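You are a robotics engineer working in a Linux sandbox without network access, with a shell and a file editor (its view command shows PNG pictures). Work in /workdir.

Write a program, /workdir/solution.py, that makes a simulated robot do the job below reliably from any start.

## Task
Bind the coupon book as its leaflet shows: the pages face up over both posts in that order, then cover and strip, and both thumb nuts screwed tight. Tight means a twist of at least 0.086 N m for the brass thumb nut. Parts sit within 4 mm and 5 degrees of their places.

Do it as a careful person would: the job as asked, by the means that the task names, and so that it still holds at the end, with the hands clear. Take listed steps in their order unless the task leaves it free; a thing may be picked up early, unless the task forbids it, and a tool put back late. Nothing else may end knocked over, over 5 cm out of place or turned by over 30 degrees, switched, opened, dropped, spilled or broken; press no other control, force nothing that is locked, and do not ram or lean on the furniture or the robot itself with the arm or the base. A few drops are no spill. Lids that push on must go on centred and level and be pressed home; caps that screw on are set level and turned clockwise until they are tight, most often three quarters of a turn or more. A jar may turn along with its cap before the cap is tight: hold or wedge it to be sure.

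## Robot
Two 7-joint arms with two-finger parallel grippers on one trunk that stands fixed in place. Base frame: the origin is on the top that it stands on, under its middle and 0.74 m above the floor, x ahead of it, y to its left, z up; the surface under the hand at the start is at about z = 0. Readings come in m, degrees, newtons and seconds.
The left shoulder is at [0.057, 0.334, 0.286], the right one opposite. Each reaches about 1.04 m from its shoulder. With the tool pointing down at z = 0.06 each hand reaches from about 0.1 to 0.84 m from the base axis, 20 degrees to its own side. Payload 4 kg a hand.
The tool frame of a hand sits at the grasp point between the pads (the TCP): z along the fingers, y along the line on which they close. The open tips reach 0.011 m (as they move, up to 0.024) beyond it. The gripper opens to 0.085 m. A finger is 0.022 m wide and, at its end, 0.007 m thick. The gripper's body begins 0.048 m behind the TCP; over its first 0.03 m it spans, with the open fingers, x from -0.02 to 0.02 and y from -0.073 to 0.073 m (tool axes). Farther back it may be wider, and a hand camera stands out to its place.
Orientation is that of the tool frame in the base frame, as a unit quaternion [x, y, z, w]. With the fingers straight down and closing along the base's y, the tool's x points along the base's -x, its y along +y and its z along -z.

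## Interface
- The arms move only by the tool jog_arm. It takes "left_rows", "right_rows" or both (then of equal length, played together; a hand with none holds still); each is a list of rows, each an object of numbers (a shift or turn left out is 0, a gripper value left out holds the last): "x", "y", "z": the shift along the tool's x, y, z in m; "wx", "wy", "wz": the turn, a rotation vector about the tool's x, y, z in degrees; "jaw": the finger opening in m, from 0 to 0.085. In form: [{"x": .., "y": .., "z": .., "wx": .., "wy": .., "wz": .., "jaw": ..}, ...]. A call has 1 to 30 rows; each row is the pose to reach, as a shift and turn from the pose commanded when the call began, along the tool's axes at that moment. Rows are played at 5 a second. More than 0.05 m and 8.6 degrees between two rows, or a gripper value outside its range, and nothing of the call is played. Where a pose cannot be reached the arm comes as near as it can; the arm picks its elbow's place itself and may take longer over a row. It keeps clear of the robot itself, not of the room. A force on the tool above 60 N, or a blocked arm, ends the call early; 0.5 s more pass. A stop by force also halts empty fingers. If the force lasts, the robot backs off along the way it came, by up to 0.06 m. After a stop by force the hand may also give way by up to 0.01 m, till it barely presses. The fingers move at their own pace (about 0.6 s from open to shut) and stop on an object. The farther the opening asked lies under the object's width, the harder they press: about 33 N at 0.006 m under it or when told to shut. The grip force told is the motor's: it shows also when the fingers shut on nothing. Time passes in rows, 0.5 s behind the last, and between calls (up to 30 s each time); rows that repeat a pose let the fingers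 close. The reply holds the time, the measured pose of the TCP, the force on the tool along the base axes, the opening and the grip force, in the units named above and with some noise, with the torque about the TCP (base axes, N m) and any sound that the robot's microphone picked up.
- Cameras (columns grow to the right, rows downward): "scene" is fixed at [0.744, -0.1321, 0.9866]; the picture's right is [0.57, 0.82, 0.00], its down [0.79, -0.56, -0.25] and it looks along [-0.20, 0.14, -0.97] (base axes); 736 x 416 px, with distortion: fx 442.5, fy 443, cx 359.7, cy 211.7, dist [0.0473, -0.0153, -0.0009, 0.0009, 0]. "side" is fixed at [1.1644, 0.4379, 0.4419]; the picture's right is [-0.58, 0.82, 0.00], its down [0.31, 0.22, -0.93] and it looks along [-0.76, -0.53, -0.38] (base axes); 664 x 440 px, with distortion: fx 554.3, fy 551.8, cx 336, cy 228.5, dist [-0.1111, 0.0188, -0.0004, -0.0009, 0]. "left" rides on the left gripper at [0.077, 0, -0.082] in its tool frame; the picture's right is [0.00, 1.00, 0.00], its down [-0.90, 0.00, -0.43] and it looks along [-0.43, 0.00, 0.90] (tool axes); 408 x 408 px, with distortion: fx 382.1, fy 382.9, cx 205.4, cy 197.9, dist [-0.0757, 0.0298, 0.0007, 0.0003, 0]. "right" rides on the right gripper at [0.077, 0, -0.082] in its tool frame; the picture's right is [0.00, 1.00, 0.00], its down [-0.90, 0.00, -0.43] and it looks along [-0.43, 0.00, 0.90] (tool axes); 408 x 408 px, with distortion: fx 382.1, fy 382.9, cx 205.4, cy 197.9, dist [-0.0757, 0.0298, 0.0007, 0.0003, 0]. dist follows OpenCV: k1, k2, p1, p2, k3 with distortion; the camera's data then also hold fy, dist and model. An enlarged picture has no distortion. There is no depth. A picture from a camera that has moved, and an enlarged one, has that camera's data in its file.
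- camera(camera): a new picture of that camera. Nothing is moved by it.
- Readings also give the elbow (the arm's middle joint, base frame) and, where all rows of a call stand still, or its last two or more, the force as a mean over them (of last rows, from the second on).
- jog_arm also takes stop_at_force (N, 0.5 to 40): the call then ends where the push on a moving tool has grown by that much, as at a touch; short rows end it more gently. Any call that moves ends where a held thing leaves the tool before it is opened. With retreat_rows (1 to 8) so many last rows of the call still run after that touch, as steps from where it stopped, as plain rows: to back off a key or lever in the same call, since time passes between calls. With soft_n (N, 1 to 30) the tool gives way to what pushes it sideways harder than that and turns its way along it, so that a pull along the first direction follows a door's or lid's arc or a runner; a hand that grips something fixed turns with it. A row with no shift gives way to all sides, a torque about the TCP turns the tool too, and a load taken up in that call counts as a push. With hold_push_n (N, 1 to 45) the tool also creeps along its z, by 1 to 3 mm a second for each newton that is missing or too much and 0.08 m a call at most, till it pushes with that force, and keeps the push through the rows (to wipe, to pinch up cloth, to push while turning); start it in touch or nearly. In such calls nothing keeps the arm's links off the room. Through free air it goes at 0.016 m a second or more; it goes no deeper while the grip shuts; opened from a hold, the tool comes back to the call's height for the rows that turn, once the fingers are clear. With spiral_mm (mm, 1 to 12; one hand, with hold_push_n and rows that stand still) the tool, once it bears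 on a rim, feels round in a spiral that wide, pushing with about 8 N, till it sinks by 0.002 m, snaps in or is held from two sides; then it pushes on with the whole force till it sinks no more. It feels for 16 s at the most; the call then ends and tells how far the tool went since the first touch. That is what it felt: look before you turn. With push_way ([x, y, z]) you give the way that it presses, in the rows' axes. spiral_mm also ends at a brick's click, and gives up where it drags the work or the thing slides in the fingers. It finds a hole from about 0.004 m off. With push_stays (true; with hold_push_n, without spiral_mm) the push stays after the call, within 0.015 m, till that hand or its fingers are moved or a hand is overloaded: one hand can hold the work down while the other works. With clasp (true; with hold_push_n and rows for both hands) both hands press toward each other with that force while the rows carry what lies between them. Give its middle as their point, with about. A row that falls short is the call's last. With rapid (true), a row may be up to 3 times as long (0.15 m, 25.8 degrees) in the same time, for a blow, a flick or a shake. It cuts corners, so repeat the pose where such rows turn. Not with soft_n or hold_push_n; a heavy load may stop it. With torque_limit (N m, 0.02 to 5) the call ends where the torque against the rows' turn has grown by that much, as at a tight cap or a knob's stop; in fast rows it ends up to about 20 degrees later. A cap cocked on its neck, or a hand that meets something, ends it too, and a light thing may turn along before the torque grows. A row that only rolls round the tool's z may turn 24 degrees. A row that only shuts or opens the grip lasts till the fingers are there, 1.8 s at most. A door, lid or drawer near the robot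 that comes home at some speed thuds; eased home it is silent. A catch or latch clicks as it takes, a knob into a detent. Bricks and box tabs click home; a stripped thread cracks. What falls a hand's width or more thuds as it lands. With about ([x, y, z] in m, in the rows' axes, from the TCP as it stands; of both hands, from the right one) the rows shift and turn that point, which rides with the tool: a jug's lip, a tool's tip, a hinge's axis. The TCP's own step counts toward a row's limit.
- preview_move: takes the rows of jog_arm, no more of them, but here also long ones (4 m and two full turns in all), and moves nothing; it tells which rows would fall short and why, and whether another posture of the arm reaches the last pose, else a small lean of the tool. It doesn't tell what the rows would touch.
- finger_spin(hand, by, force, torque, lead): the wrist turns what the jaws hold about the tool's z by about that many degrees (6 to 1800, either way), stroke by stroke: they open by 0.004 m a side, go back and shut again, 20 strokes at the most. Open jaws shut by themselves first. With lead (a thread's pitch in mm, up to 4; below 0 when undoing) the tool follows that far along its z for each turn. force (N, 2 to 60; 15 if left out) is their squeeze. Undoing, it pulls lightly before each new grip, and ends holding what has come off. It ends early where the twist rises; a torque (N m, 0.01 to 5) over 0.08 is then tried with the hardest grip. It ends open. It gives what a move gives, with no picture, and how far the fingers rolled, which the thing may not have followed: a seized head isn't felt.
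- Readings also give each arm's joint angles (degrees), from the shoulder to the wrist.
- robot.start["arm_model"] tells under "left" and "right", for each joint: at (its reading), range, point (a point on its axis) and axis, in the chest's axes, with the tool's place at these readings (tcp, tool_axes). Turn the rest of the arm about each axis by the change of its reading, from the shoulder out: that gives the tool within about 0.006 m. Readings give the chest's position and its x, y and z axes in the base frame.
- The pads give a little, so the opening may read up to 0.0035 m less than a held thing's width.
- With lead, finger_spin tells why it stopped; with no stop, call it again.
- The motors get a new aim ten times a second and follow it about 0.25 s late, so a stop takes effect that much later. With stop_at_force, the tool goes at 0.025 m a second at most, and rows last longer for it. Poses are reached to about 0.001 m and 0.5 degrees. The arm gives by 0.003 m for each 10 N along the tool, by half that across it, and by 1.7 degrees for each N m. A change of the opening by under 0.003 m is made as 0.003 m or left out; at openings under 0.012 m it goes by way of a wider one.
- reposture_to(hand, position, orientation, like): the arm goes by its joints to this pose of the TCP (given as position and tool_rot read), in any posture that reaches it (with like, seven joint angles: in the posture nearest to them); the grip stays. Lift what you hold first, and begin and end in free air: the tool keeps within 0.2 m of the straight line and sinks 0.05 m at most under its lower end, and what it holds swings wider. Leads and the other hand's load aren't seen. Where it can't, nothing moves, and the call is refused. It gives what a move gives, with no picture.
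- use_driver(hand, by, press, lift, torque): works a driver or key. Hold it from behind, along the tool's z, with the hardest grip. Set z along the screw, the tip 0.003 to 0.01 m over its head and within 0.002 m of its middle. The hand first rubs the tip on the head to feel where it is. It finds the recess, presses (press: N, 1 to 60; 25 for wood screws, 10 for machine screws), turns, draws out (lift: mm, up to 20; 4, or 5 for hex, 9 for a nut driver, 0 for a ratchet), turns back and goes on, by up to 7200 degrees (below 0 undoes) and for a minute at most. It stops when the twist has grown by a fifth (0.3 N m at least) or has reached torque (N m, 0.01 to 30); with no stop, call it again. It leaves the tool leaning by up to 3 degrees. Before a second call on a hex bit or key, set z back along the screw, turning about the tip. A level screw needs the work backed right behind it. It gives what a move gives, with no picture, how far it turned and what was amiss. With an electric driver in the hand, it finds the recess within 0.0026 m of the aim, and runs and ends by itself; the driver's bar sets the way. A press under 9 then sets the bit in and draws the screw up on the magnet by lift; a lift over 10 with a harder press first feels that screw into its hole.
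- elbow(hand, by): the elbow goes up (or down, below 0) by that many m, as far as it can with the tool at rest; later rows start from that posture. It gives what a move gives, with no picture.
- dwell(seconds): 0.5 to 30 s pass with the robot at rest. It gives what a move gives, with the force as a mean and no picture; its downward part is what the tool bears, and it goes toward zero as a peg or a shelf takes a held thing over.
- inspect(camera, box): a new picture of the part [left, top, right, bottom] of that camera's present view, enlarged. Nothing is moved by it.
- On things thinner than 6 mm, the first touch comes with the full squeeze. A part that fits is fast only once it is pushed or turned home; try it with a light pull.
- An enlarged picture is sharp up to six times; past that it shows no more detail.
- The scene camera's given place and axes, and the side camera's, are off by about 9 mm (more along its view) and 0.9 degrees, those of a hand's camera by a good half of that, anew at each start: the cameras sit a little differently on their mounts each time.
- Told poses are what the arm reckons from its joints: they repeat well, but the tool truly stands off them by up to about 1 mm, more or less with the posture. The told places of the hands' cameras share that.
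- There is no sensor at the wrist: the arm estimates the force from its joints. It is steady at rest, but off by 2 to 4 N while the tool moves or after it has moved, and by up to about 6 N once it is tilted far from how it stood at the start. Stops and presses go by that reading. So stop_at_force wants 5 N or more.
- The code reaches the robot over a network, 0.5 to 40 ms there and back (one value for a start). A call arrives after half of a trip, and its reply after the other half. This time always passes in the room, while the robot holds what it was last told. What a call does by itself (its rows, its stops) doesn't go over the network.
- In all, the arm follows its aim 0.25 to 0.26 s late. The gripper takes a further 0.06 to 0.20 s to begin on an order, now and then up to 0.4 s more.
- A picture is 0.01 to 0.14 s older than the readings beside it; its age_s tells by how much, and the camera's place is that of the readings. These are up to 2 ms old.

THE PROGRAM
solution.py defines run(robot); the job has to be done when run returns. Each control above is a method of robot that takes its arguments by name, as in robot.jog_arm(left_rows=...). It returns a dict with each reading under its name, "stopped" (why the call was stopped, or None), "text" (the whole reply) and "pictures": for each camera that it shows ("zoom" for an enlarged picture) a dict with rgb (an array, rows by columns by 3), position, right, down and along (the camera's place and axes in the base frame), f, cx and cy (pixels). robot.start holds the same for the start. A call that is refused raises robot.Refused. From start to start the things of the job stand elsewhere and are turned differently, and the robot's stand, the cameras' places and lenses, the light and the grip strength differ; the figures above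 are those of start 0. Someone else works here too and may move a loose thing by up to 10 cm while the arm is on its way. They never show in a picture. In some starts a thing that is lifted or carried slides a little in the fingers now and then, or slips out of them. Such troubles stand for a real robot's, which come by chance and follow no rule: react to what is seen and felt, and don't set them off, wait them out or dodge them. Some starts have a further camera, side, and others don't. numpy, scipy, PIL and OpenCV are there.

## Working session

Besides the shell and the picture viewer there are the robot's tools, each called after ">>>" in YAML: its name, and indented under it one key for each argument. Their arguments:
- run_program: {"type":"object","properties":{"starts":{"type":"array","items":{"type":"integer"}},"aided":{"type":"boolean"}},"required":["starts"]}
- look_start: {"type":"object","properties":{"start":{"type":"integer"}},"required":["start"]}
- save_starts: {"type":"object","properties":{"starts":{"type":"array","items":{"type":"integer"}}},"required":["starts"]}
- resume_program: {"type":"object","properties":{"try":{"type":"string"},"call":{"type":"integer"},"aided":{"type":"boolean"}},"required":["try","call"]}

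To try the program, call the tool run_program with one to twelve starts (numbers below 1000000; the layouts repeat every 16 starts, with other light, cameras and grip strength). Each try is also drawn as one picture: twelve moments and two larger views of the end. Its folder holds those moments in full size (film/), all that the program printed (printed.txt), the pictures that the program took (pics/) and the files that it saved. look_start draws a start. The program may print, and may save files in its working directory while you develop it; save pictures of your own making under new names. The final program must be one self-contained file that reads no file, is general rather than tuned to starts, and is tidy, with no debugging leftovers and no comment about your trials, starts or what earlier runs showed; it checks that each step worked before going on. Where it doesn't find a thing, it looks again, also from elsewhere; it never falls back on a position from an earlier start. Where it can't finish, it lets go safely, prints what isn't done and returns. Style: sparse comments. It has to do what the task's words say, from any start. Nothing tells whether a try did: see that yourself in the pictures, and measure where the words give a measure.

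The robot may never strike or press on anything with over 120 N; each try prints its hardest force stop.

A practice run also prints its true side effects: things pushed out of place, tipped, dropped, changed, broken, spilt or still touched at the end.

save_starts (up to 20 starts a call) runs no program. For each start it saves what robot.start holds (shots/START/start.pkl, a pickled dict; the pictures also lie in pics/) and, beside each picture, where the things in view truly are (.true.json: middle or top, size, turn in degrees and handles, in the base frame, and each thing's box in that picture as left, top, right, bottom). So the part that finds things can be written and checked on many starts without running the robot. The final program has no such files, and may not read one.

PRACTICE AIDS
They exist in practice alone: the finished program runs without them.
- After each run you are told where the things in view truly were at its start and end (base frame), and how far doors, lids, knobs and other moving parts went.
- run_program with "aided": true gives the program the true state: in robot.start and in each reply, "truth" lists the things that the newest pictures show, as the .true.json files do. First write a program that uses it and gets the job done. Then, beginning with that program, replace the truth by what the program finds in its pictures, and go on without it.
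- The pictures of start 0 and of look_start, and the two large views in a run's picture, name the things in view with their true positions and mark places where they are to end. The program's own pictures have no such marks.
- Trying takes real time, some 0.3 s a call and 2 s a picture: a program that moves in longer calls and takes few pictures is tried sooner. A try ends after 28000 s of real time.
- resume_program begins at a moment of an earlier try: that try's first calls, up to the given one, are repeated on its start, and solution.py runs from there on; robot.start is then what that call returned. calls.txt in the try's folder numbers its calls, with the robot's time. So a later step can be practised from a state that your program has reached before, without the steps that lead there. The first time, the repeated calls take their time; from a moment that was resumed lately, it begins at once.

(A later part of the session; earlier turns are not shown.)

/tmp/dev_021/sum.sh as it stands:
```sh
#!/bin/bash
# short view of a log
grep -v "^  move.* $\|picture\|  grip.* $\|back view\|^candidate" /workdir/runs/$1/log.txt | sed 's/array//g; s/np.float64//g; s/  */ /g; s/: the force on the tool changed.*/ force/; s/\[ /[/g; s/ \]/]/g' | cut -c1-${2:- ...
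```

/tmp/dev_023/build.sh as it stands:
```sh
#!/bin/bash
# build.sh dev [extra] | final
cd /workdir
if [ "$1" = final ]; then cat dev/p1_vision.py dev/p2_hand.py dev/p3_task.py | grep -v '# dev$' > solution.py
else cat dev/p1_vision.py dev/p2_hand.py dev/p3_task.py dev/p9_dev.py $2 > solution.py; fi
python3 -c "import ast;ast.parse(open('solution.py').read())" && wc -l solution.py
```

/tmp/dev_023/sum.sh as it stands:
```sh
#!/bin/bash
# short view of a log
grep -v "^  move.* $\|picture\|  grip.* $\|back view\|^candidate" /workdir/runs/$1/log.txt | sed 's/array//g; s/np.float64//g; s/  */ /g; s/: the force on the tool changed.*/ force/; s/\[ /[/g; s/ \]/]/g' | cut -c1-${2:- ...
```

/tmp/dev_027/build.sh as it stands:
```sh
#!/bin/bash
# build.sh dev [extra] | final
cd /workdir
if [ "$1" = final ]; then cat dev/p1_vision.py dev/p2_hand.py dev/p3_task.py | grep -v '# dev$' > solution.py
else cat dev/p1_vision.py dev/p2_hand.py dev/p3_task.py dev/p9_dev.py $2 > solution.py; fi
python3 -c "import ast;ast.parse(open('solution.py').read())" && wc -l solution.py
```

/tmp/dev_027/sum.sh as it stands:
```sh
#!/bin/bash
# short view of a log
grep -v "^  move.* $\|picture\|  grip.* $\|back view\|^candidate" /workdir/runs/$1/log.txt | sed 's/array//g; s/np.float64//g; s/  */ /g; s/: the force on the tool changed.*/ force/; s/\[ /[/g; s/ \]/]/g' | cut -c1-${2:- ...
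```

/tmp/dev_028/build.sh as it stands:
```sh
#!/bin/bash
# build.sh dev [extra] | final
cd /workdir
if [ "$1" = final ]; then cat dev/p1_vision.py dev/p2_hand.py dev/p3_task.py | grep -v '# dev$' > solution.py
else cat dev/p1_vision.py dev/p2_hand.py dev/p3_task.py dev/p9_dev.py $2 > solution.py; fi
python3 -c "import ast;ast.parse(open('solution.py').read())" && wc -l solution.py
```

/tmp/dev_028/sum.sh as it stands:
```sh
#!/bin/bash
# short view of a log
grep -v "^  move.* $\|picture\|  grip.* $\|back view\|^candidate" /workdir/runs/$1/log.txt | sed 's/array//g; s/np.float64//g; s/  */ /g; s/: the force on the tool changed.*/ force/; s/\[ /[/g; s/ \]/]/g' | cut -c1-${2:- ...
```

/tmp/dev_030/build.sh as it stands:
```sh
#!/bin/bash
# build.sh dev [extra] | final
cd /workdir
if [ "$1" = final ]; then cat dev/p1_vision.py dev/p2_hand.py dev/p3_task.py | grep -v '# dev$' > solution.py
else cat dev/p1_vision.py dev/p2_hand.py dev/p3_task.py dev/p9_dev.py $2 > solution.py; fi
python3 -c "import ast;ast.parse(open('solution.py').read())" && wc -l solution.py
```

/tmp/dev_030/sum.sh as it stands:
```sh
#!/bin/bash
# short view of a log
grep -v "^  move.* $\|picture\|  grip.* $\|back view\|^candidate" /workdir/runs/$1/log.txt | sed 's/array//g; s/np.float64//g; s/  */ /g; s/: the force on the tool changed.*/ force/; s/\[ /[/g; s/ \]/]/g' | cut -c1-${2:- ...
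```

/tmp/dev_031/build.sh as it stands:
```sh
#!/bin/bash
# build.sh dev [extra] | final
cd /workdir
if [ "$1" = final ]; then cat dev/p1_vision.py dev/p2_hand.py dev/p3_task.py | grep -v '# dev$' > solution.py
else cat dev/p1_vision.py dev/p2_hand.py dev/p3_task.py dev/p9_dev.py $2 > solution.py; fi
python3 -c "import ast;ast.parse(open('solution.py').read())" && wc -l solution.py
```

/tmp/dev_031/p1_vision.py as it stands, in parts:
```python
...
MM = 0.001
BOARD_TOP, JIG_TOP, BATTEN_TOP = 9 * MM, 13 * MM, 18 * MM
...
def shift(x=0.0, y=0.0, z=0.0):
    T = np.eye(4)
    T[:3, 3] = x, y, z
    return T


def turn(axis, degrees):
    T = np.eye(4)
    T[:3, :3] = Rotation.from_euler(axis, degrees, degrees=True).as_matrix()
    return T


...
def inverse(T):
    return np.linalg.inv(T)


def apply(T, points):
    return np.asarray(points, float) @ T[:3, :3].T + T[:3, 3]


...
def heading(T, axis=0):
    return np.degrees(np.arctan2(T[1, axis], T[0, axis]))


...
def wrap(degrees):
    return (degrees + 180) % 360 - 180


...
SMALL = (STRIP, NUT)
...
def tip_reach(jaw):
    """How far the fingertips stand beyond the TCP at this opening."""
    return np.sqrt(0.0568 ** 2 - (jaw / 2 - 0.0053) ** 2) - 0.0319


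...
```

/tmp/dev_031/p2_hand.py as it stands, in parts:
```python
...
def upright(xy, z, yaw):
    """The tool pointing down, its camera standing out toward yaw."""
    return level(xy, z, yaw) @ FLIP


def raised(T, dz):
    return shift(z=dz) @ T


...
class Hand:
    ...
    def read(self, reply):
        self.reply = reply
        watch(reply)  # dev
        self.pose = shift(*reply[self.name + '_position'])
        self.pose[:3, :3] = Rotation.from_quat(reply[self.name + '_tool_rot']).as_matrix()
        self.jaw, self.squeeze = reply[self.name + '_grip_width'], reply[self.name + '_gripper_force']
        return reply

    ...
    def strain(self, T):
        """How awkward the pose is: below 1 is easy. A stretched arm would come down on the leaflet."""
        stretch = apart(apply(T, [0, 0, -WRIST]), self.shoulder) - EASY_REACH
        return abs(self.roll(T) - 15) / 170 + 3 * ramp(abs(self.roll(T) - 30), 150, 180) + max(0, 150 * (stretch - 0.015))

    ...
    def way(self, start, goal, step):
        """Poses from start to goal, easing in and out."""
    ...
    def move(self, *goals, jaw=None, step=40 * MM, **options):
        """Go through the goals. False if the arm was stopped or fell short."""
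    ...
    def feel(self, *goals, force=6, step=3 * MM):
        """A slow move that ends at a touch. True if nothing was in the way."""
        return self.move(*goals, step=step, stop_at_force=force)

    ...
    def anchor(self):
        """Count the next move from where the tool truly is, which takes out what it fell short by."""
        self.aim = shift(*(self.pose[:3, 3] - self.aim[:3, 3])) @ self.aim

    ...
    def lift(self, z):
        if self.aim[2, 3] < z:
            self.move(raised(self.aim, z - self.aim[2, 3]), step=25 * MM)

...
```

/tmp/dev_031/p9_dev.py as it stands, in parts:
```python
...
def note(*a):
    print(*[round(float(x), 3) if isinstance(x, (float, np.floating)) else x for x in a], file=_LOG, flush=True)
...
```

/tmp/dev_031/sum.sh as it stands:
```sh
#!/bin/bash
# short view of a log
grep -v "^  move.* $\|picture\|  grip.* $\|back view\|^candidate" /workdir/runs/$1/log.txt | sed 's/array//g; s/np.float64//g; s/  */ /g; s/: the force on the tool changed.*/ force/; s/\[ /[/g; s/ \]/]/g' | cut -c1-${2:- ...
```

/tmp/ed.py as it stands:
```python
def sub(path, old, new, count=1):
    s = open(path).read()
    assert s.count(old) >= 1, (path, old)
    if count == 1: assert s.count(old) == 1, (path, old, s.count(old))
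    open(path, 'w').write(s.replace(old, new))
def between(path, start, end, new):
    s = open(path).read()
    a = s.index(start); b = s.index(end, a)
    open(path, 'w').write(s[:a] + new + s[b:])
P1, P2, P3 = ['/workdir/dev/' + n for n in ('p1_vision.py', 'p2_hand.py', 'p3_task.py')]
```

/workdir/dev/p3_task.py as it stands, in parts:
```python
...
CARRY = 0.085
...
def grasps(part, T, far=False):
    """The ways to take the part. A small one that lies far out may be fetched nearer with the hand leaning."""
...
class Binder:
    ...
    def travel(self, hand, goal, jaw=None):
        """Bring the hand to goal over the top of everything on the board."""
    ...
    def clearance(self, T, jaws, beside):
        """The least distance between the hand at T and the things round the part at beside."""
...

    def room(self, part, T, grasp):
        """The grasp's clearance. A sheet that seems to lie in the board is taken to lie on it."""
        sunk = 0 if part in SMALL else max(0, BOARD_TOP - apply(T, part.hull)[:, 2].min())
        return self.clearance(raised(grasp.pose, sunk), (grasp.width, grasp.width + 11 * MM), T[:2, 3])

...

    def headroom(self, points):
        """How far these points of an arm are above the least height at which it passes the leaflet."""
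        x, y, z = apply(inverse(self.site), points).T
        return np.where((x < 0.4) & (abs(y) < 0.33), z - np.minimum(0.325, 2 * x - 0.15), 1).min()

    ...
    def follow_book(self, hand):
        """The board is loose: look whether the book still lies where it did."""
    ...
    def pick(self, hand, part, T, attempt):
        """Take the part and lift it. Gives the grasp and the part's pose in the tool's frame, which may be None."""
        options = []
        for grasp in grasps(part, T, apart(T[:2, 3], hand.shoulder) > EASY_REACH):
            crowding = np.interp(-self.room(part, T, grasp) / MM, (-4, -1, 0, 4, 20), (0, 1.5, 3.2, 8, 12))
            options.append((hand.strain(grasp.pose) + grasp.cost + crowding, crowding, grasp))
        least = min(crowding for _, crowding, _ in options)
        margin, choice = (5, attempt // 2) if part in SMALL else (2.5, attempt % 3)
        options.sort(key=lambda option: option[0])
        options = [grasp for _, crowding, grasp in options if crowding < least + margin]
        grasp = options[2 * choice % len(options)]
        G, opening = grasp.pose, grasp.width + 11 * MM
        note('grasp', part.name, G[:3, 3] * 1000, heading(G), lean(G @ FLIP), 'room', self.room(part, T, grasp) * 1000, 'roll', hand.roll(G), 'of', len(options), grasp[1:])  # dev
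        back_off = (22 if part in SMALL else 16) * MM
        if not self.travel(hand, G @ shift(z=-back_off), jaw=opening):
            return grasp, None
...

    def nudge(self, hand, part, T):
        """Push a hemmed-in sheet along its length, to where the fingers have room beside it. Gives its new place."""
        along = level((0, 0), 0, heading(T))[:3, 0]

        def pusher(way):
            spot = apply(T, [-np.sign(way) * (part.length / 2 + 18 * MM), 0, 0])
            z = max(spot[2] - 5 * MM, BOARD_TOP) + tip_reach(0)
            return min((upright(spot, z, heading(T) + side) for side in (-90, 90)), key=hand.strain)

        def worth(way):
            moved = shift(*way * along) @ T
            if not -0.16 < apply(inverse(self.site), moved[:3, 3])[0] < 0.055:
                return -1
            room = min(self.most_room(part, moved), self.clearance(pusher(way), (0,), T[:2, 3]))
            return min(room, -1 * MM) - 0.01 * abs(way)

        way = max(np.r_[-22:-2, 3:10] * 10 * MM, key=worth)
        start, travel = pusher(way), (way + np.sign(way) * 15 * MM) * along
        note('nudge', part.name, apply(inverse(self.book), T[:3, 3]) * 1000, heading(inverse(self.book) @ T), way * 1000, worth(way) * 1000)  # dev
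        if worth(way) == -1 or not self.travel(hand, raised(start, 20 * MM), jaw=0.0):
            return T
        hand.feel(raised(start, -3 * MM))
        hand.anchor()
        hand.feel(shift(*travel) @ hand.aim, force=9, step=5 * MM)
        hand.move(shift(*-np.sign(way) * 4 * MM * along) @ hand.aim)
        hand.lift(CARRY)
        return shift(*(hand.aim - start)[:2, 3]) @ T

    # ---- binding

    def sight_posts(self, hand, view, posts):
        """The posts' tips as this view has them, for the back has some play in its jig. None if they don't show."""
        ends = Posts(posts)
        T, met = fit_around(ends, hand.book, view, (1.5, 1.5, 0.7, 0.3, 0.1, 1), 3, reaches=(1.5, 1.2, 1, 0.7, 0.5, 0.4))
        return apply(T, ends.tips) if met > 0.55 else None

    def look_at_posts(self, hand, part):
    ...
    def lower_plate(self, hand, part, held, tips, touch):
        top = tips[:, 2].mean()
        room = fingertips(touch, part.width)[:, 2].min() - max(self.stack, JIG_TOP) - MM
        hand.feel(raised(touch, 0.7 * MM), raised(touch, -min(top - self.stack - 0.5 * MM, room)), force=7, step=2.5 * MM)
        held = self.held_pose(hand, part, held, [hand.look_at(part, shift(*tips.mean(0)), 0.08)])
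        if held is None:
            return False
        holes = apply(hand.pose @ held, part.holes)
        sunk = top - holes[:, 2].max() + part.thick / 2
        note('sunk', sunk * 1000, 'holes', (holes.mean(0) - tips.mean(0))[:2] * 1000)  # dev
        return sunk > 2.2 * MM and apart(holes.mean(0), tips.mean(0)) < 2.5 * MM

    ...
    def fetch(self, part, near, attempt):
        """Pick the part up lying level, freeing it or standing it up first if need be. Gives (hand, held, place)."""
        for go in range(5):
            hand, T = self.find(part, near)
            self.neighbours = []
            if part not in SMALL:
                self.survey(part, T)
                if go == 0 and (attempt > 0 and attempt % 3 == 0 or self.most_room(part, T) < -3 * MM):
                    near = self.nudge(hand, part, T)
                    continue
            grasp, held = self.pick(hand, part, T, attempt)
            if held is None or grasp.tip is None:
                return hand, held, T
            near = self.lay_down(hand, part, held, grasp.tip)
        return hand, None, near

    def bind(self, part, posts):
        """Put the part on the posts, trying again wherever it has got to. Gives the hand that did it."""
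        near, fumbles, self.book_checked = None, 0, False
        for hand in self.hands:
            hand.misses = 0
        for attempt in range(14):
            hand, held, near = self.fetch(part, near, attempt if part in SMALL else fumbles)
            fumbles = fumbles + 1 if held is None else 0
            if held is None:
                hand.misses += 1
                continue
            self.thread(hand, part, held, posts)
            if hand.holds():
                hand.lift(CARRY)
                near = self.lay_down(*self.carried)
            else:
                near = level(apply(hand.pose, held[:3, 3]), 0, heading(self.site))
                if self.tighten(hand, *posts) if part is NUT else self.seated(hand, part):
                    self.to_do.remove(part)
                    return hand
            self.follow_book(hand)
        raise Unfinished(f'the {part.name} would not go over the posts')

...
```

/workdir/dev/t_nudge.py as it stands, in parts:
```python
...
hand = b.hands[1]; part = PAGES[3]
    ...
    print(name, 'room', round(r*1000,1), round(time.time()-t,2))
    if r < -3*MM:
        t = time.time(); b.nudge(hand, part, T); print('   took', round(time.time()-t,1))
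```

```bash
cd /workdir; for s in 2002 2007; do echo == $s; dev/sum.sh 036_start$s 190 | grep -v "^sheet\|^around\|^held\|^sunk\|preview\|^places\|^still\|^mount" | sed 's/ q \[.*\] / /' | head -120; done
```

```text
== 2002
back candidate [434. 100. 10.5] 180.0 [1, 1, 1]
grasp purple page [344.54 225.94 32.73] 178.026 0.099 room 5.534 roll -18.623 of 25 (0.056, 0.3, None)
INJECT channel drop purple page [5.53 -72.06 50.]
seated purple page [8.03 -71.21 -3.36 8.22 -71.21 -3.3] 0.469
book (([0.56, 0.21]), (0.008990182387609746))
grasp purple page [402.1 170.23 30.5] 179.725 16.838 room -0.735 roll -25.105 of 11 (0.056, 3.15, None)
seated purple page [0.11 -0.61 -0.44 0.19 -0.61 -0.23] 0.329
grasp blue page [505.3 -122.91 32.5] -177.075 0.46 room 7.969 roll -22.289 of 32 (0.056, 0.0, None)
INJECT channel drop blue page [17.27 60.03 50.]
seated blue page [16.69 60.58 -2.32 16.46 60.52 -4.33] 3.037
book (([-0.34, 0.32]), (-0.12686209843210278))
nudge blue page [15.58 60.11 1.09] 0.558 -40.0 -2.766
 move left [389.8 39.93 33.] miss [-0.44 48.9 -0.28] [-0.32 -0. -0.02] F [0.4, -0.5, 3.2] jaw 0.0 11.2 270.9 stopped in row 4 (left hand) force
grasp blue page [370.38 38.12 32.68] -178.811 17.255 room -12.489 roll -43.698 of 18 (0.056, 2.0, None)
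 move left [369.5 38.09 30.04] miss [-2.17 1.42 16.16] [0.39 -0.45 0.22] F [-3.1, -0.5, 0.4] jaw 0.067 0.1 291.3 stopped in row 4 (left hand) force
touched early 16.166
nudge blue page [15.63 60.37 1.05] 0.569 -40.0 -3.043
 move left [335.06 39.04 30.65] miss [-0.05 -0.34 2.35] [-0. 0.16 0.13] F [-0.7, 0.6, 0.4] jaw 0.0 11.7 312.1 stopped in row 11 (left hand) force
grasp blue page [446.56 35.79 29.21] 179.833 15.288 room -3.883 roll -38.015 of 8 (0.056, 2.9, None)
 move left [447.45 35.85 26.55] miss [0.27 -0.26 8.57] [-0.1 -0.07 -0.09] F [-1.8, 1.8, 1.2] jaw 0.067 0.0 338.3 stopped in row 12 (left hand) force
touched early 8.568
grasp blue page [445.92 35.63 31.72] 179.654 15.684 room -2.448 roll -43.094 of 4 (0.056, 3.4, None)
 move right [446.01 35.59 29.06] miss [0.5 -1.1 6.6] [0.41 0.23 0.01] F [1.1, 1.4, 1.3] jaw 0.067 0.0 367.4 stopped in row 9 (right hand) force
touched early 6.612
nudge blue page [-26.93 63.08 0.7] 0.613 60.0 -2.599
 move right [478.9 35.57 32.7] miss [-0.22 52.7 -0.05] [-0.16 -0. -0.24] F [-3.0, -0.8, 5.2] jaw 0.0 11.1 389.7 stopped in row 8 (right hand) force
grasp blue page [446.62 34.99 32.04] 179.214 15.555 room -2.843 roll -43.426 of 2 (0.056, 4.15, None)
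 move right [446.94 35. 29.38] miss [0.48 -0.7 6.18] [-0.16 -0.22 0.05] F [1.4, 1.5, 3.0] jaw 0.068 0.1 409.9 stopped in row 9 (right hand) force
touched early 6.174
nudge blue page [-13.33 63.45 0.66] 0.246 30.0 -3.432
 move left [493.6 34.37 33.1] miss [-0.38 -9.7 -0.24] [0.24 0.24 -0.36] F [-1.4, 0.9, 1.4] jaw 0.0 11.2 444.1 stopped in row 11 (left hand) force
grasp blue page [374.07 35.16 27.39] -179.99 16.804 room -15.513 roll -43.079 of 28 (0.056, 1.5, None)
 move left [373.01 35.01 24.75] miss [0.49 -0.31 13.67] [0.11 0.1 0.01] F [-2.4, 0.6, 2.2] jaw 0.067 0.0 465.9 stopped in row 5 (left hand) force
touched early 13.668
nudge blue page [11.89 64.36 -0.67] -0.088 40.0 -3.565
 move left [514.79 35.13 30.65] miss [0.03 0.39 2.35] [-0.16 0. -0.03] F [-1.7, -0.5, 1.0] jaw 0.0 12.9 486.6 stopped in row 11 (left hand) force
grasp blue page [443.88 34.75 30.47] 179.679 15.436 room -1.979 roll -37.484 of 1 (0.056, 4.65, 0)
 move left [444.34 34.49 27.8] miss [0.78 -0.62 6.83] [-0.17 -0.15 -0.16] F [-1.8, 1.3, 0.2] jaw 0.067 0.1 511.2 stopped in row 9 (left hand) force
touched early 6.825
nudge blue page [40.58 64.51 -1.14] -0.552 -30.0 -10.318
 move right [310.11 36.71 30.65] miss [-1.12 -0.9 2.14] [0.08 -0.08 0.11] F [-0.5, -0.9, 0.7] jaw 0.0 10.9 544.1 stopped in row 11 (right hand) force
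 move right [354.2 35. 32.8] miss [0.95 -10.01 1.5] [-0.08 -0.08 -0.16] F [-0.2, -1.1, 3.2] jaw 0.0 17.0 546.7 stopped in row 10 (right hand) force
grasp blue page [359.92 34.75 30.59] 178.333 16.524 room -12.376 roll -52.415 of 28 (0.056, 2.0, None)
 move right [359.13 34.83 27.94] miss [0.44 -0.45 10.72] [-0.09 0.07 0.11] F [-0.7, 0.5, 2.7] jaw 0.068 0.2 567.9 stopped in row 7 (right hand) force
touched early 10.717
nudge blue page [25.69 66.84 -1.16] -1.647 -30.0 -6.153
 move right [325.03 36.01 30.65] miss [-0.22 -0.53 2.25] [0.33 0.16 0.07] F [-0.2, 0.7, 1.7] jaw 0.0 17.2 590.2 stopped in row 11 (right hand) force
grasp blue page [454.09 31.56 31.12] 178.371 16.544 room -2.907 roll -44.275 of 2 (0.056, 4.2, 0)
 move right [453.29 31.61 28.47] miss [0.69 0.08 3.04] [-0.37 0.22 -0.15] F [0.4, 0.2, 2.8] jaw 0.068 0.4 616.0 stopped in row 14 (right hand) force
touched early 3.045
nudge blue page [0.3 66.77 -0.9] -0.888 30.0 -6.625
 move left [526.35 31.45 30.65] miss [-1.04 1.45 2.45] [0.32 -0.33 0.13] F [0.0, 0.7, -0.1] jaw 0.0 17.5 652.5 stopped in row 11 (left hand) force
grasp blue page [450.53 32.1 28.03] 179.139 16.899 room -6.183 roll -36.478 of 28 (0.056, 3.9, 0)
 move left [449.09 32.12 25.38] miss [-0.12 0.16 7.39] [-0.31 0.21 -0.03] F [-0.6, 0.4, 1.0] jaw 0.068 0.7 678.0 stopped in row 14 (left hand) force
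touched early 7.395
nudge blue page [23.59 66.88 -1.01] -0.816 30.0 -6.53
 move left [503.06 31.53 30.65] miss [-0.18 0.48 2.54] [-0.25 -0.57 0.05] F [-1.9, 0.6, 1.0] jaw 0.0 14.9 699.5 stopped in row 11 (left hand) force
grasp blue page [338.02 34.23 30.58] 179.097 16.632 room -12.446 roll -45.717 of 25 (0.056, 2.0, None)
 move left [337.2 34. 27.93] miss [0.86 0.51 11.05] [-0.7 0.4 -0.] F [-3.1, -0.6, 2.4] jaw 0.068 0.0 722.8 stopped in row 7 (left hand) force
touched early 11.062
nudge blue page [48.21 66.58 -0.81] -1.155 -30.0 -17.283
grasp blue page [453.12 32.03 31.08] 179.188 16.377 room -3.454 roll -43.778 of 7 (0.056, 4.4, 0)
 move right [451.58 31.92 28.43] miss [-0.51 -0.38 4.39] [0.44 0.36 0.18] F [-0.8, -1.0, 2.2] jaw 0.068 0.3 781.3 stopped in row 14 (right hand) force
touched early 4.392
nudge blue page [20.79 66.91 -1.34] -0.799 30.0 -6.543
 move right [461.51 31.99 32.9] miss [0.56 27.79 -0.18] [-0.56 0.41 -0.13] F [0.7, -0.3, 1.3] jaw 0.0 16.9 803.6 stopped in row 8 (right hand) force
grasp blue page [379.13 34.26 29.36] 178.909 15.838 room -12.082 roll -49.802 of 22 (0.056, 2.75, None)
 move right [379.68 34. 26.7] miss [0.08 -0.29 11.71] [-0.15 -0.21 -0.1] F [0.2, -0.8, 3.1] jaw 0.068 0.1 826.2 stopped in row 10 (right hand) force
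touched early 11.709
nudge blue page [26.47 65.98 -1.45] -0.692 -30.0 -6.636
 move left [324.22 35.41 30.65] miss [-1.31 0.65 2.63] [-0.09 -0.73 -0.56] F [-1.7, -0.9, 1.3] jaw 0.0 11.1 859.6 stopped in row 11 (left hand) force
grasp blue page [452.19 32.95 27.54] 179.634 16.533 room -4.394 roll -36.758 of 18 (0.056, 3.7, 0)
 move left [451.24 33.03 24.89] miss [0.23 -0.02 6.76] [-0.32 -0.16 -0.05] F [-1.7, -0.6, 1.3] jaw 0.068 0.7 885.4 stopped in row 10 (left hand) force
touched early 6.756
== 2007
back candidate [478. -36. 10.5] -138.0 [1, 1, 1]
grasp purple page [296.34 -20.77 32.81] -136.924 0.218 room 5.666 roll -99.071 of 25 (0.056, 0.3, None)
INJECT channel drop purple page [-21.19 -73.93 50.]
seated purple page [-20.35 -77.43 -3.76 -17.78 -77.52 -3.44] 0.574
book (([0.56, 0.07]), (-0.023835363746134756))
grasp purple page [373.6 -12. 30.43] -139.003 16.724 room -0.431 roll -4.393 of 5 (0.056, 2.0, None)
seated purple page [-0.18 0.41 0.21 -0.03 0.41 0.32] 0.171
grasp blue page [656.18 -153.41 33.19] -131.988 0.267 room 7.972 roll 31.239 of 32 (0.056, 0.0, None)
INJECT channel drop blue page [-18.87 72.76 50.]
seated blue page [-18.51 72.09 -2.66 -17.99 71.32 4.98] 11.61
book (([0.21, -0.1]), (-0.21709382190525878))
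grasp blue page [475.68 -115.29 36.34] -139.081 19.584 room -1.46 roll 16.561 of 13 (0.056, 2.0, None)
grasp blue page [491.07 -117.45 37.67] -136.556 21.603 room -1.336 roll 21.008 of 15 (0.056, 2.5, None)
grasp blue page [505.97 -117.73 37.5] -125.717 21.022 room -1.958 roll 24.621 of 15 (0.056, 2.75, None)
nudge blue page [-19.43 96.46 7.04] 5.46 30.0 -3.596
grasp blue page [463.55 -157.06 37.32] -138.484 21.718 room -1.869 roll -96.046 of 14 (0.056, 2.0, None)
grasp blue page [476.85 -149.74 37.06] -136.149 21.702 room -2.073 roll -97.054 of 15 (0.056, 2.5, None)
grasp blue page [486.79 -141.86 37.13] -134.035 21.331 room -1.76 roll 25.848 of 15 (0.056, 3.15, None)
nudge blue page [15.18 99.13 6.24] 6.903 30.0 -2.251
grasp blue page [446.65 -183.34 37.01] -135.856 21.187 room -1.788 roll 26.91 of 11 (0.056, 2.0, None)
grasp blue page [464.08 -168.23 37.27] -133.905 21.507 room -1.783 roll 27.997 of 11 (0.056, 3.15, None)
grasp blue page [494.01 -134.17 38.02] -133.351 23.089 room -2.235 roll -98.399 of 21 (0.056, 4.2, 0)
 move left [494.02 -135.6 35.48] miss [0.03 0.7 3.08] [0.11 -0.01 0.08] F [-2.0, -1.7, 0.3] jaw 0.068 0.6 529.1 stopped in row 14 (left hand) force
touched early 3.079
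nudge blue page [49.3 103.35 7.36] 5.625 -30.0 -16.868
 move left [461.8 -183.54 36.4] miss [0.44 42.32 -0.44] [-0.31 0.48 -0.26] F [1.3, -0.1, 2.4] jaw 0.0 17.8 556.5 stopped in row 5 (left hand) force
grasp blue page [454.5 -186.46 38.04] -133.95 22.535 room -1.744 roll -103.206 of 11 (0.056, 2.0, None)
grasp blue page [470.87 -170.06 38.95] -132.524 23.117 room -1.156 roll 30.648 of 11 (0.056, 3.15, None)
grasp blue page [487.69 -151.29 38.9] -123.44 21.935 room -1.395 roll 29.318 of 11 (0.056, 4.15, None)
nudge blue page [43.67 114.67 9.26] 8.455 -30.0 -11.728
 move left [449.48 -225.57 35.13] miss [0.8 0.23 7.07] [0.33 -0.47 0.07] F [0.3, 0.3, 1.6] jaw 0.0 19.9 673.7 stopped in row 10 (left hand) force
grasp blue page [511.57 -75.2 31.66] -106.227 15.326 room -0.206 roll -115.767 of 11 ((0.05492451309716561), 3.7, 0)
lay [328.38 271.53 34.72] -134.908 -58.054 754.146
 move left [328.38 271.53 28.72] miss [-2.22 2.23 5.97] [-0.11 -0.04 0.09] F [0.4, -4.2, 10.9] jaw 0.045 11.8 713.4 stopped in row 11 (left hand) forc
 move left [328.4 268.4 35.1] miss [2.27 -2.12 -3.19] [-0. 0. 0.] F [0.2, -0.8, 0.8] jaw 0.05 0.8 714.1 stopped in row 1 (left hand): the held thing l
grasp blue page [253.02 191.14 30.77] -132.782 16.901 room -0.466 roll -83.293 of 14 (0.056, 2.0, None)
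seated blue page [-0.86 1.55 -0.03 -0.91 1.55 0.02] 0.211
grasp teal page [335.11 145.47 32.64] -135.023 0.219 room 7.976 roll -79.109 of 32 (0.056, 0.0, None)
INJECT channel drop teal page [-74.55 -162.01 50.]
book (([1.75, -0.36]), (0.09826263063907074))
grasp teal page [356.71 98.16 39.88] -136.713 22.362 room 7.156 roll -85.696 of 4 (0.056, 2.5, None)
seated teal page [-1.13 -0. 0.27 -1.11 -0. 0.45] 0.269
```

```bash
cd /workdir && for s in 412333 2012; do echo == $s; dev/sum.sh 036_start$s 150 | grep -v "^sheet\|^around\|^held\|^sunk\|^book\|preview\|^places\|^still\|^mount" | sed 's/ miss .* F / F /; s/ q \[.*\] / /' | head -120; done
```

```text
== 412333
back candidate [454. 28. 10.5] 138.0 [1, 1, 1]
grasp purple page [475.37 199.93 33.24] 133.19 0.339 room 6.384 roll 29.042 of 26 (0.056, 0.3, None)
INJECT channel drop purple page [15.09 -62.6 50.]
seated purple page [15.85 -62.76 -4.09 15.07 -62.82 -2.25] 2.822
grasp purple page [473.66 113.06 32.23] 137.148 15.028 room -0.487 roll 15.618 of 8 (0.056, 3.4, None)
 move left [474.08 113.03 47.23] F [-0.7, 1.3, -0.2] jaw 0.05 0.2 153.0
grasp purple page [483.66 104.05 32.04] 137.771 15.089 room -0.603 roll 14.658 of 8 (0.056, 4.15, None)
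seated purple page [0.15 0.03 0.16 0.19 0.03 0.13] 0.086
grasp blue page [342.02 -161.31 33.09] 138.147 0.348 room 7.979 roll -73.065 of 32 (0.056, 0.0, None)
INJECT channel drop blue page [-19.45 72.61 50.]
seated blue page [-19.27 68.86 -2.97 -17.61 68.15 4.15] 10.828
grasp blue page [429.43 -28.74 37.42] 129.559 19.322 room -0.889 roll 3.119 of 11 (0.056, 4.2, 0)
lay [678.1 256.99 54.64] 135.197 37.735 33.261
grasp blue page [636. 298.93 31.06] 135.239 17.105 room -0.3 roll 41.336 of 14 (0.056, 2.0, None)
seated blue page [-0.89 0.44 0.74 -0.81 0.44 0.48] 0.441
grasp teal page [654.07 151.5 33.11] 137.216 0.24 room 7.986 roll 25.789 of 32 (0.056, 0.0, None)
INJECT channel drop teal page [-87.26 -174.33 50.]
grasp teal page [606.03 135.08 42.53] 136.368 14.688 room 1.403 roll 23.735 of 3 (0.056, 2.25, None)
seated teal page [-0.07 -0.1 0.21 -0. -0.1 0.18] 0.126
== 2012
back candidate [418. -108. 10.5] 180.0 [1, 1, 1]
grasp purple page [345.45 26.8 32.97] 178.046 0.239 room 5.848 roll -44.85 of 26 (0.056, 0.3, None)
INJECT channel drop purple page [2.73 -68.23 50.]
seated purple page [2.94 -69.66 -3.79 4.34 -69.69 -3.74] 0.257
grasp purple page [407.09 -32.93 30.61] 177.544 16.828 room -0.705 roll -43.147 of 8 (0.056, 3.15, None)
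seated purple page [0.19 0.63 0.07 0.17 0.63 0.21] 0.233
grasp blue page [506.07 -323.71 33.26] -177.324 0.142 room 7.999 roll 1.364 of 32 (0.056, 0.0, None)
INJECT channel drop blue page [16.38 68.79 50.]
seated blue page [15.84 66.24 -4.71 16.76 66.23 -4.65] 0.159
grasp blue page [473.92 -171.22 31.1] 178.108 17.085 room -2.909 roll -23.121 of 7 (0.056, 4.55, 0)
lay [602.09 -319.15 40.86] -177.232 1.207 34.924
 move right [602.09 -319.15 34.86] F [1.2, -1.5, 1.6] jaw 0.056 16.4 27
grasp blue page [505.51 -325.02 33.09] -177.221 0.264 room 6.795 roll 1.632 of 32 (0.056, 0.0, None)
seated blue page [0.38 0.57 -0.24 0.37 0.57 -0.05] 0.29
grasp teal page [506.28 118.65 33.27] -177.976 0.226 room 7.994 roll -27.633 of 32 (0.056, 0.0, None)
INJECT channel drop teal page [-85.96 -164. 50.]
grasp teal page [484.12 65.24 41.27] -174.034 21.404 room 6.612 roll -34.2 of 9 (0.056, 2.25, None)
grasp teal page [521.96 55.07 33.46] -172.651 18.587 room 4.499 roll -38.309 of 17 ((0.054266574429070714), 2.5, 0)
 move left [520.75 55.02 30.95] F [0.7, -0.5, 1.2] jaw 0.066 0.1 417.1 
touched early 9.05
grasp teal page [517.16 52.45 33.61] -173.069 13.552 room 6.699 roll -33.093 of 19 ((0.05427159265339328), 2.875, 0)
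 move right [517.74 52.94 31.03] F [-0.3, -2.1, 1.1] jaw 0.066 0.5 446.3
touched early 8.505
nudge teal page [-85.81 -154.57 9.44] 6.837 -30.0 -1.3
 move right [439.05 43.52 38.75] F [0.1, -1.5, 0.3] jaw 0.0 23.8 465.4 st
grasp teal page [565.2 61.03 33.69] -173.236 12.875 room 8.428 roll -31.094 of 20 ((0.05528174491646497), 2.5, 0)
 move right [565.52 61.36 31.04] F [-0.5, -1.1, 0.8] jaw 0.066 0.4 489.
touched early 8.811
grasp teal page [506.45 60.01 40.98] -176.327 22.333 room 2.655 roll -39.033 of 18 (0.056, 2.0, None)
seated teal page [0.13 0.34 0.06 -0.03 0.34 -0.04] 0.143
```

View /workdir/runs/036_start2007/film.png

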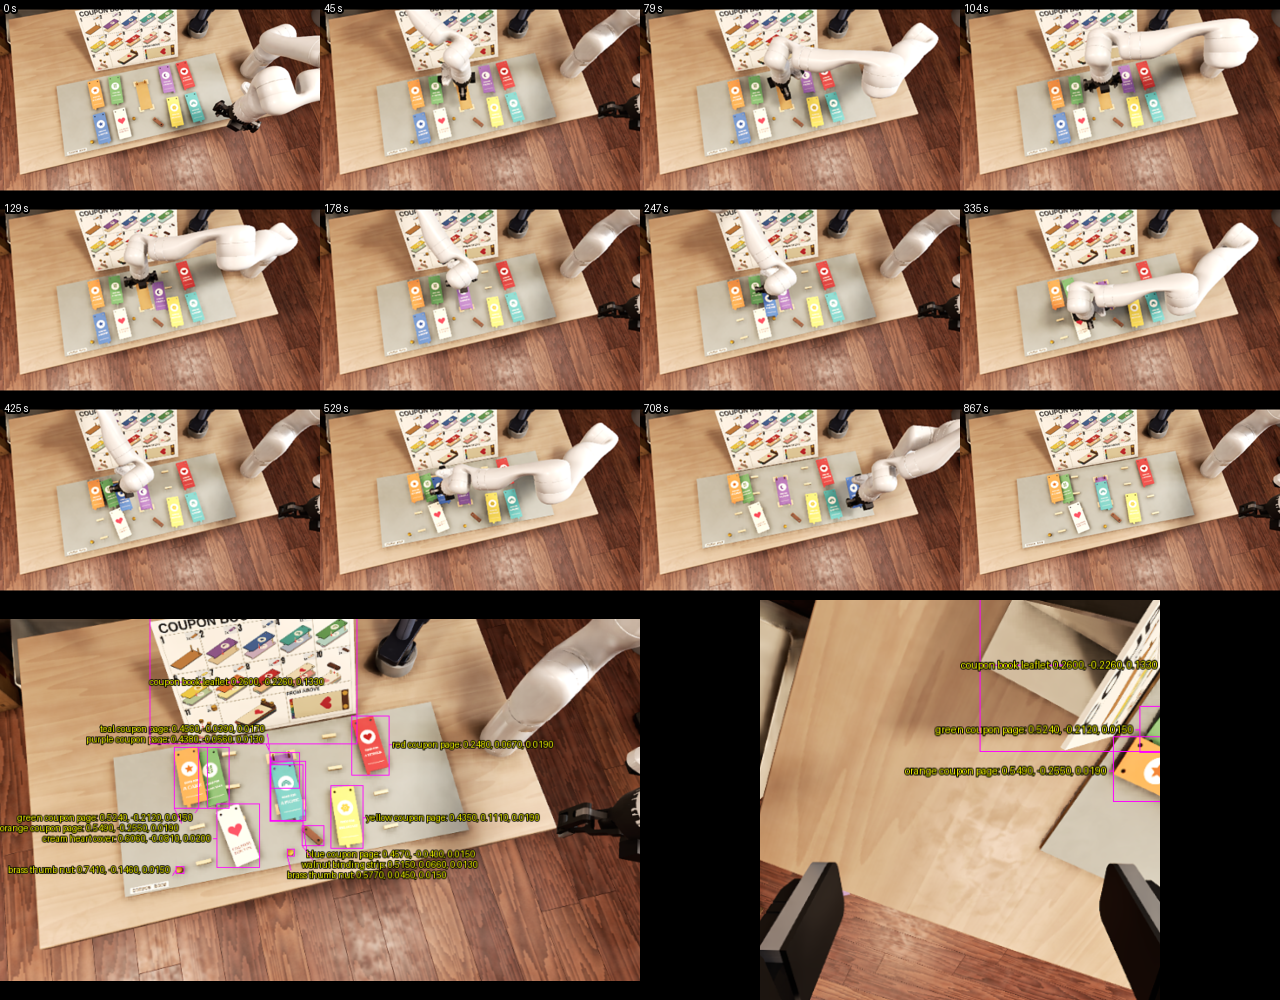

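```bash
cd /workdir && dev/sum.sh 036_start2007 190 | grep "^book\|^sheet purple\|^seated\|^nudge\|^around\|WATCH"; cat runs/036_start2007/printed.txt; ls runs/036_start2007
```

```text
sheet purple page [325.56 6.6 19.25] -136.924 0.218 0.871
sheet purple page [413.9 22.71 9.38] -138.874 0.491 0.796
sheet purple page [414.02 22.33 9.73] -138.792 0.574 0.869
seated purple page [-20.35 -77.43 -3.76 -17.78 -77.52 -3.44] 0.574
book (([0.56, 0.07]), (-0.023835363746134756))
sheet purple page [413.25 23.33 9.07] -139.054 0.678 0.859
sheet purple page [413.41 22.57 9.68] -138.907 0.419 0.84
around back [-0.09 0.14 0.35] 0.022 0.827 (0, 0)
sheet purple page [452.77 -43.22 13.32] -135.255 0.171 0.804
seated purple page [-0.18 0.41 0.21 -0.03 0.41 0.32] 0.171
seated blue page [-18.51 72.09 -2.66 -17.99 71.32 4.98] 11.61
sheet purple page [452.45 -42.93 12.97] -135.246 0.195 0.821
book (([0.21, -0.1]), (-0.21709382190525878))
nudge blue page [-19.43 96.46 7.04] 5.46 30.0 -3.596
nudge blue page [15.18 99.13 6.24] 6.903 30.0 -2.251
nudge blue page [49.3 103.35 7.36] 5.625 -30.0 -16.868
nudge blue page [43.67 114.67 9.26] 8.455 -30.0 -11.728
around back [-3.59 0.51 -0.14] 0.029 0.289 (3, 3)
seated blue page [-0.86 1.55 -0.03 -0.91 1.55 0.02] 0.211
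book (([1.75, -0.36]), (0.09826263063907074))
around back [2.53 -2.64 0.19] 0.006 0.453 (3, 3)
seated teal page [-1.13 -0. 0.27 -1.11 -0. 0.45] 0.269
Stopped: test ends here
Not bound: green page, yellow page, orange page, red page, cover, strip, nut, nut
calls.txt
film
film.png
log.txt
pics
printed.txt
solution.py
v001.pkl
v001.png
v002.pkl
v002.png
v003.pkl
v003.png
v004.pkl
v004.png
v005.pkl
v005.png
v006.pkl
v006.png
v007.pkl
v007.png
v008.pkl
v008.png
v009.pkl
v009.png
v010.pkl
v010.png
v011.pkl
v011.png
v012.pkl
v012.png
v013.pkl
v013.png
v014.pkl
v014.png
v015.pkl
v015.png
v016.pkl
v016.png
v017.pkl
v017.png
v018.pkl
v018.png
v019.pkl
v019.png
v020.pkl
v020.png
v021.pkl
v021.png
v022.pkl
v022.png
v023.pkl
v023.png
v024.pkl
v024.png
v025.pkl
v025.png
v026.pkl
v026.png
v027.pkl
v027.png
v028.pkl
v028.png
v029.pkl
v029.png
v030.pkl
v030.png
v031.pkl
v031.png
v032.pkl
v032.png
v033.pkl
v033.png
v034.pkl
v034.png
v035.pkl
v035.png
v036.pkl
v036.png
v037.pkl
v037.png
v038.pkl
v038.png
v039.pkl
v039.png
v040.pkl
v040.png
v041.pkl
v041.png
v042.pkl
v042.png
v043.pkl
v043.png
v044.pkl
v044.png
v045.pkl
v045.png
v046.pkl
v046.png
v047.pkl
v047.png
v048.pkl
v048.png
v049.pkl
v049.png
v050.pkl
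v050.png
v051.pkl
v051.png
v052.pkl
v052.png
v053.pkl
v053.png
v054.pkl
v054.png
v055.pkl
v055.png
v056.pkl
v056.png
v057.pkl
v057.png
v058.pkl
v058.png
v059.pkl
v059.png
v060.pkl
v060.png
v061.pkl
v061.png
v062.pkl
v062.png
v063.pkl
v063.png
v064.pkl
v064.png
v065.pkl
v065.png
v066.pkl
v066.png
v067.pkl
v067.png
v068.pkl
v068.png
v069.pkl
v069.png
v070.pkl
v070.png
v071.pkl
v071.png
v072.pkl
v072.png
v073.pkl
v073.png
v074.pkl
v074.png
v075.pkl
v075.png
v076.pkl
v076.png
v077.pkl
v077.png
v078.pkl
v078.png
v079.pkl
v079.png
v080.pkl
v080.png
v081.pkl
v081.png
v082.pkl
v082.png
v083.pkl
v083.png
v084.pkl
v084.png
v085.pkl
v085.png
v086.pkl
v086.png
v087.pkl
v087.png
```

```bash
cd /workdir && grep -h "^around back" runs/029_*/log.txt runs/030_*/log.txt runs/027_*/log.txt | awk '{print $(NF-2)}' | sort -n | head -20 | tr '\n' ' '; grep -h "^around back" runs/029_*/log.txt runs/030_*/log.txt runs/027_*/log.txt | wc -l
cat > /tmp/e4.py <<'E'
exec(open('/tmp/ed.py').read())
between(P3, '    def nudge(self, hand, part, T):', '    # ---- binding', '''    def ways_out(self, hand, part, T):
        """Pushes along a sheet's length that leave the fingers room beside it: (length, direction, tool at the start)."""
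        for sign, side in itertools.product((-1, 1), (-90, 90, 0, 180)):
            along = sign * turn('z', heading(T))[:3, 0]
            spot = apply(T, [-sign * (part.length / 2 + 20 * MM), 0, 0])
            start = upright(spot, max(spot[2] - 7 * MM, BOARD_TOP) + tip_reach(0), heading(T) + side)
            for length in np.arange(23 if hand.strain(start) < 2 else 0) * 10 * MM:
                push = shift(*length * along)
                if self.clearance(raised(push @ start, MM), (0,), T[:2, 3]) < 0:
                    break
                on_board = -0.17 < apply(inverse(self.site) @ push, T[:3, 3])[0] < 0.055
                if length > 25 * MM and on_board and self.most_room(part, push @ T) > 4 * MM:
                    yield length, along, start
                    break

    def nudge(self, hand, part, T):
        """Push a hemmed-in sheet free with the shut fingers. Gives its new place, or None if there is no way."""
        ways = sorted(self.ways_out(hand, part, T), key=lambda way: way[0])
        note('nudge', part.name, apply(inverse(self.book), T[:3, 3]) * 1000, heading(inverse(self.book) @ T), [(round(w[0] * 1000), round(float(w[1] @ T[:3, 0])), round(wrap(heading(w[2]) - heading(T)))) for w in ways])  # dev
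        if not ways:
            return None
        length, along, start = ways[0]
        if self.travel(hand, raised(start, 20 * MM), jaw=0.0):
            hand.feel(raised(start, -2 * MM))
            hand.anchor()
            hand.move(raised(hand.aim, 0.5 * MM))
            hand.feel(shift(*(length + 13 * MM) * along) @ hand.aim, force=12, step=5 * MM)
            hand.move(shift(*-4 * MM * along) @ hand.aim)
            T = shift(*(hand.aim - start)[:2, 3]) @ T
        hand.lift(CARRY)
        self.follow_book(hand)
        return T

''')
between(P3, '    def room(self, part, T, grasp):', '    def headroom', '''    def room(self, part, T, grasp, graze=0.0):
        """The grasp's clearance. A sheet that seems to lie in the board is taken to lie on it."""
        sunk = 0 if part in SMALL else max(0, BOARD_TOP - apply(T, part.hull)[:, 2].min())
        return self.clearance(raised(grasp.pose, sunk + graze), (grasp.width, grasp.width + 11 * MM), T[:2, 3])

    def most_room(self, part, T):
        return max(self.room(part, T, grasp, 1.2 * MM) for grasp in grasps(part, T))

''')
sub(P3, '''                if go == 0 and (attempt > 0 and attempt % 3 == 0 or self.most_room(part, T) < -3 * MM):
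                    near = self.nudge(hand, part, T)
                    continue
''', '''                stuck = go == 0 and attempt % 4 == 3 or go < 3 and self.most_room(part, T) < -0.3 * MM
                near = self.nudge(hand, part, T) if stuck else None
                if near is not None:
                    continue
''')
sub(P3, "(2.5, attempt % 3)", "(2.5, (attempt + attempt // 4) % 3)")
sub(P3, '''            fumbles = fumbles + 1 if held is None else 0
            if held is None:
                hand.misses += 1
                continue
''', '''            if held is None:
                hand.misses, fumbles, self.book_checked = hand.misses + 1, fumbles + 1, False
                continue
            fumbles = 0
''')
E
python3 /tmp/e4.py; sed -i 's/if r < -3\*MM/b.follow_book = lambda h: 0; hand.lift = lambda z: 0\n    if r < -0.3*MM/' dev/t_nudge.py; python3 dev/t_nudge.py
```

```text
0.277 0.584 0.595 0.608 0.634 0.646 0.656 0.67 0.672 0.677 0.68 0.683 0.689 0.691 0.691 0.691 0.693 0.696 0.697 0.7 317
flat both room -4.5 0.07
nudge green page [ 0.  68.  -0.5] 0.0 [(140, -1, 90), (140, -1, 0), (140, -1, -180)]
   took 3.9
flat 2nd room -5.3 0.07
nudge green page [23.  66.  -0.5] 0.0 [(170, -1, 90), (170, -1, -180)]
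   took 2.5
flat none room -5.3 0.05
nudge green page [23.  66.  -0.5] 0.0 [(60, -1, 90), (60, -1, -180)]
   took 0.8
flat tail room 6.7 0.05
lean both room -1.1 0.06
nudge green page [ 0.  72.   4.5] 0.0 [(150, -1, 90), (150, -1, 0), (150, -1, -180)]
   took 4.7
lean outer1 room -0.6 0.12
nudge green page [ 40.  172.    4.5] 0.0 [(190, -1, -180)]
   took 1.4
lean outer2 room 1.0 0.06
rolled own room 6.7 0.06
on neighbour room 5.0 0.04
lean stack room -1.0 0.06
nudge green page [10.  50.   5.5] 0.0 [(30, 1, -90), (30, 1, 90), (30, 1, 0), (30, 1, -180), (50, -1, 90), (50, -1, 0), (50, -1, -180)]
   took 1.1
```

```bash
cd /workdir && python3 - <<'E'
exec(open('/tmp/ed.py').read())
sub(P3, "(2.5, (attempt + attempt // 4) % 3)", "(2.5, attempt % 3)")
sub(P3, '''                stuck = go == 0 and attempt % 4 == 3 or go < 3 and self.most_room(part, T) < -0.3 * MM
                near = self.nudge(hand, part, T) if stuck else None
''', '''                fumbled = go == 0 and attempt > 0 and attempt % 3 == 0
                hemmed_in = go < 3 and self.most_room(part, T) < -0.3 * MM
                near = self.nudge(hand, part, T) if fumbled or hemmed_in else None
''')
E
dev/build.sh dev dev/x7.py
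```

```text
1652 solution.py
```

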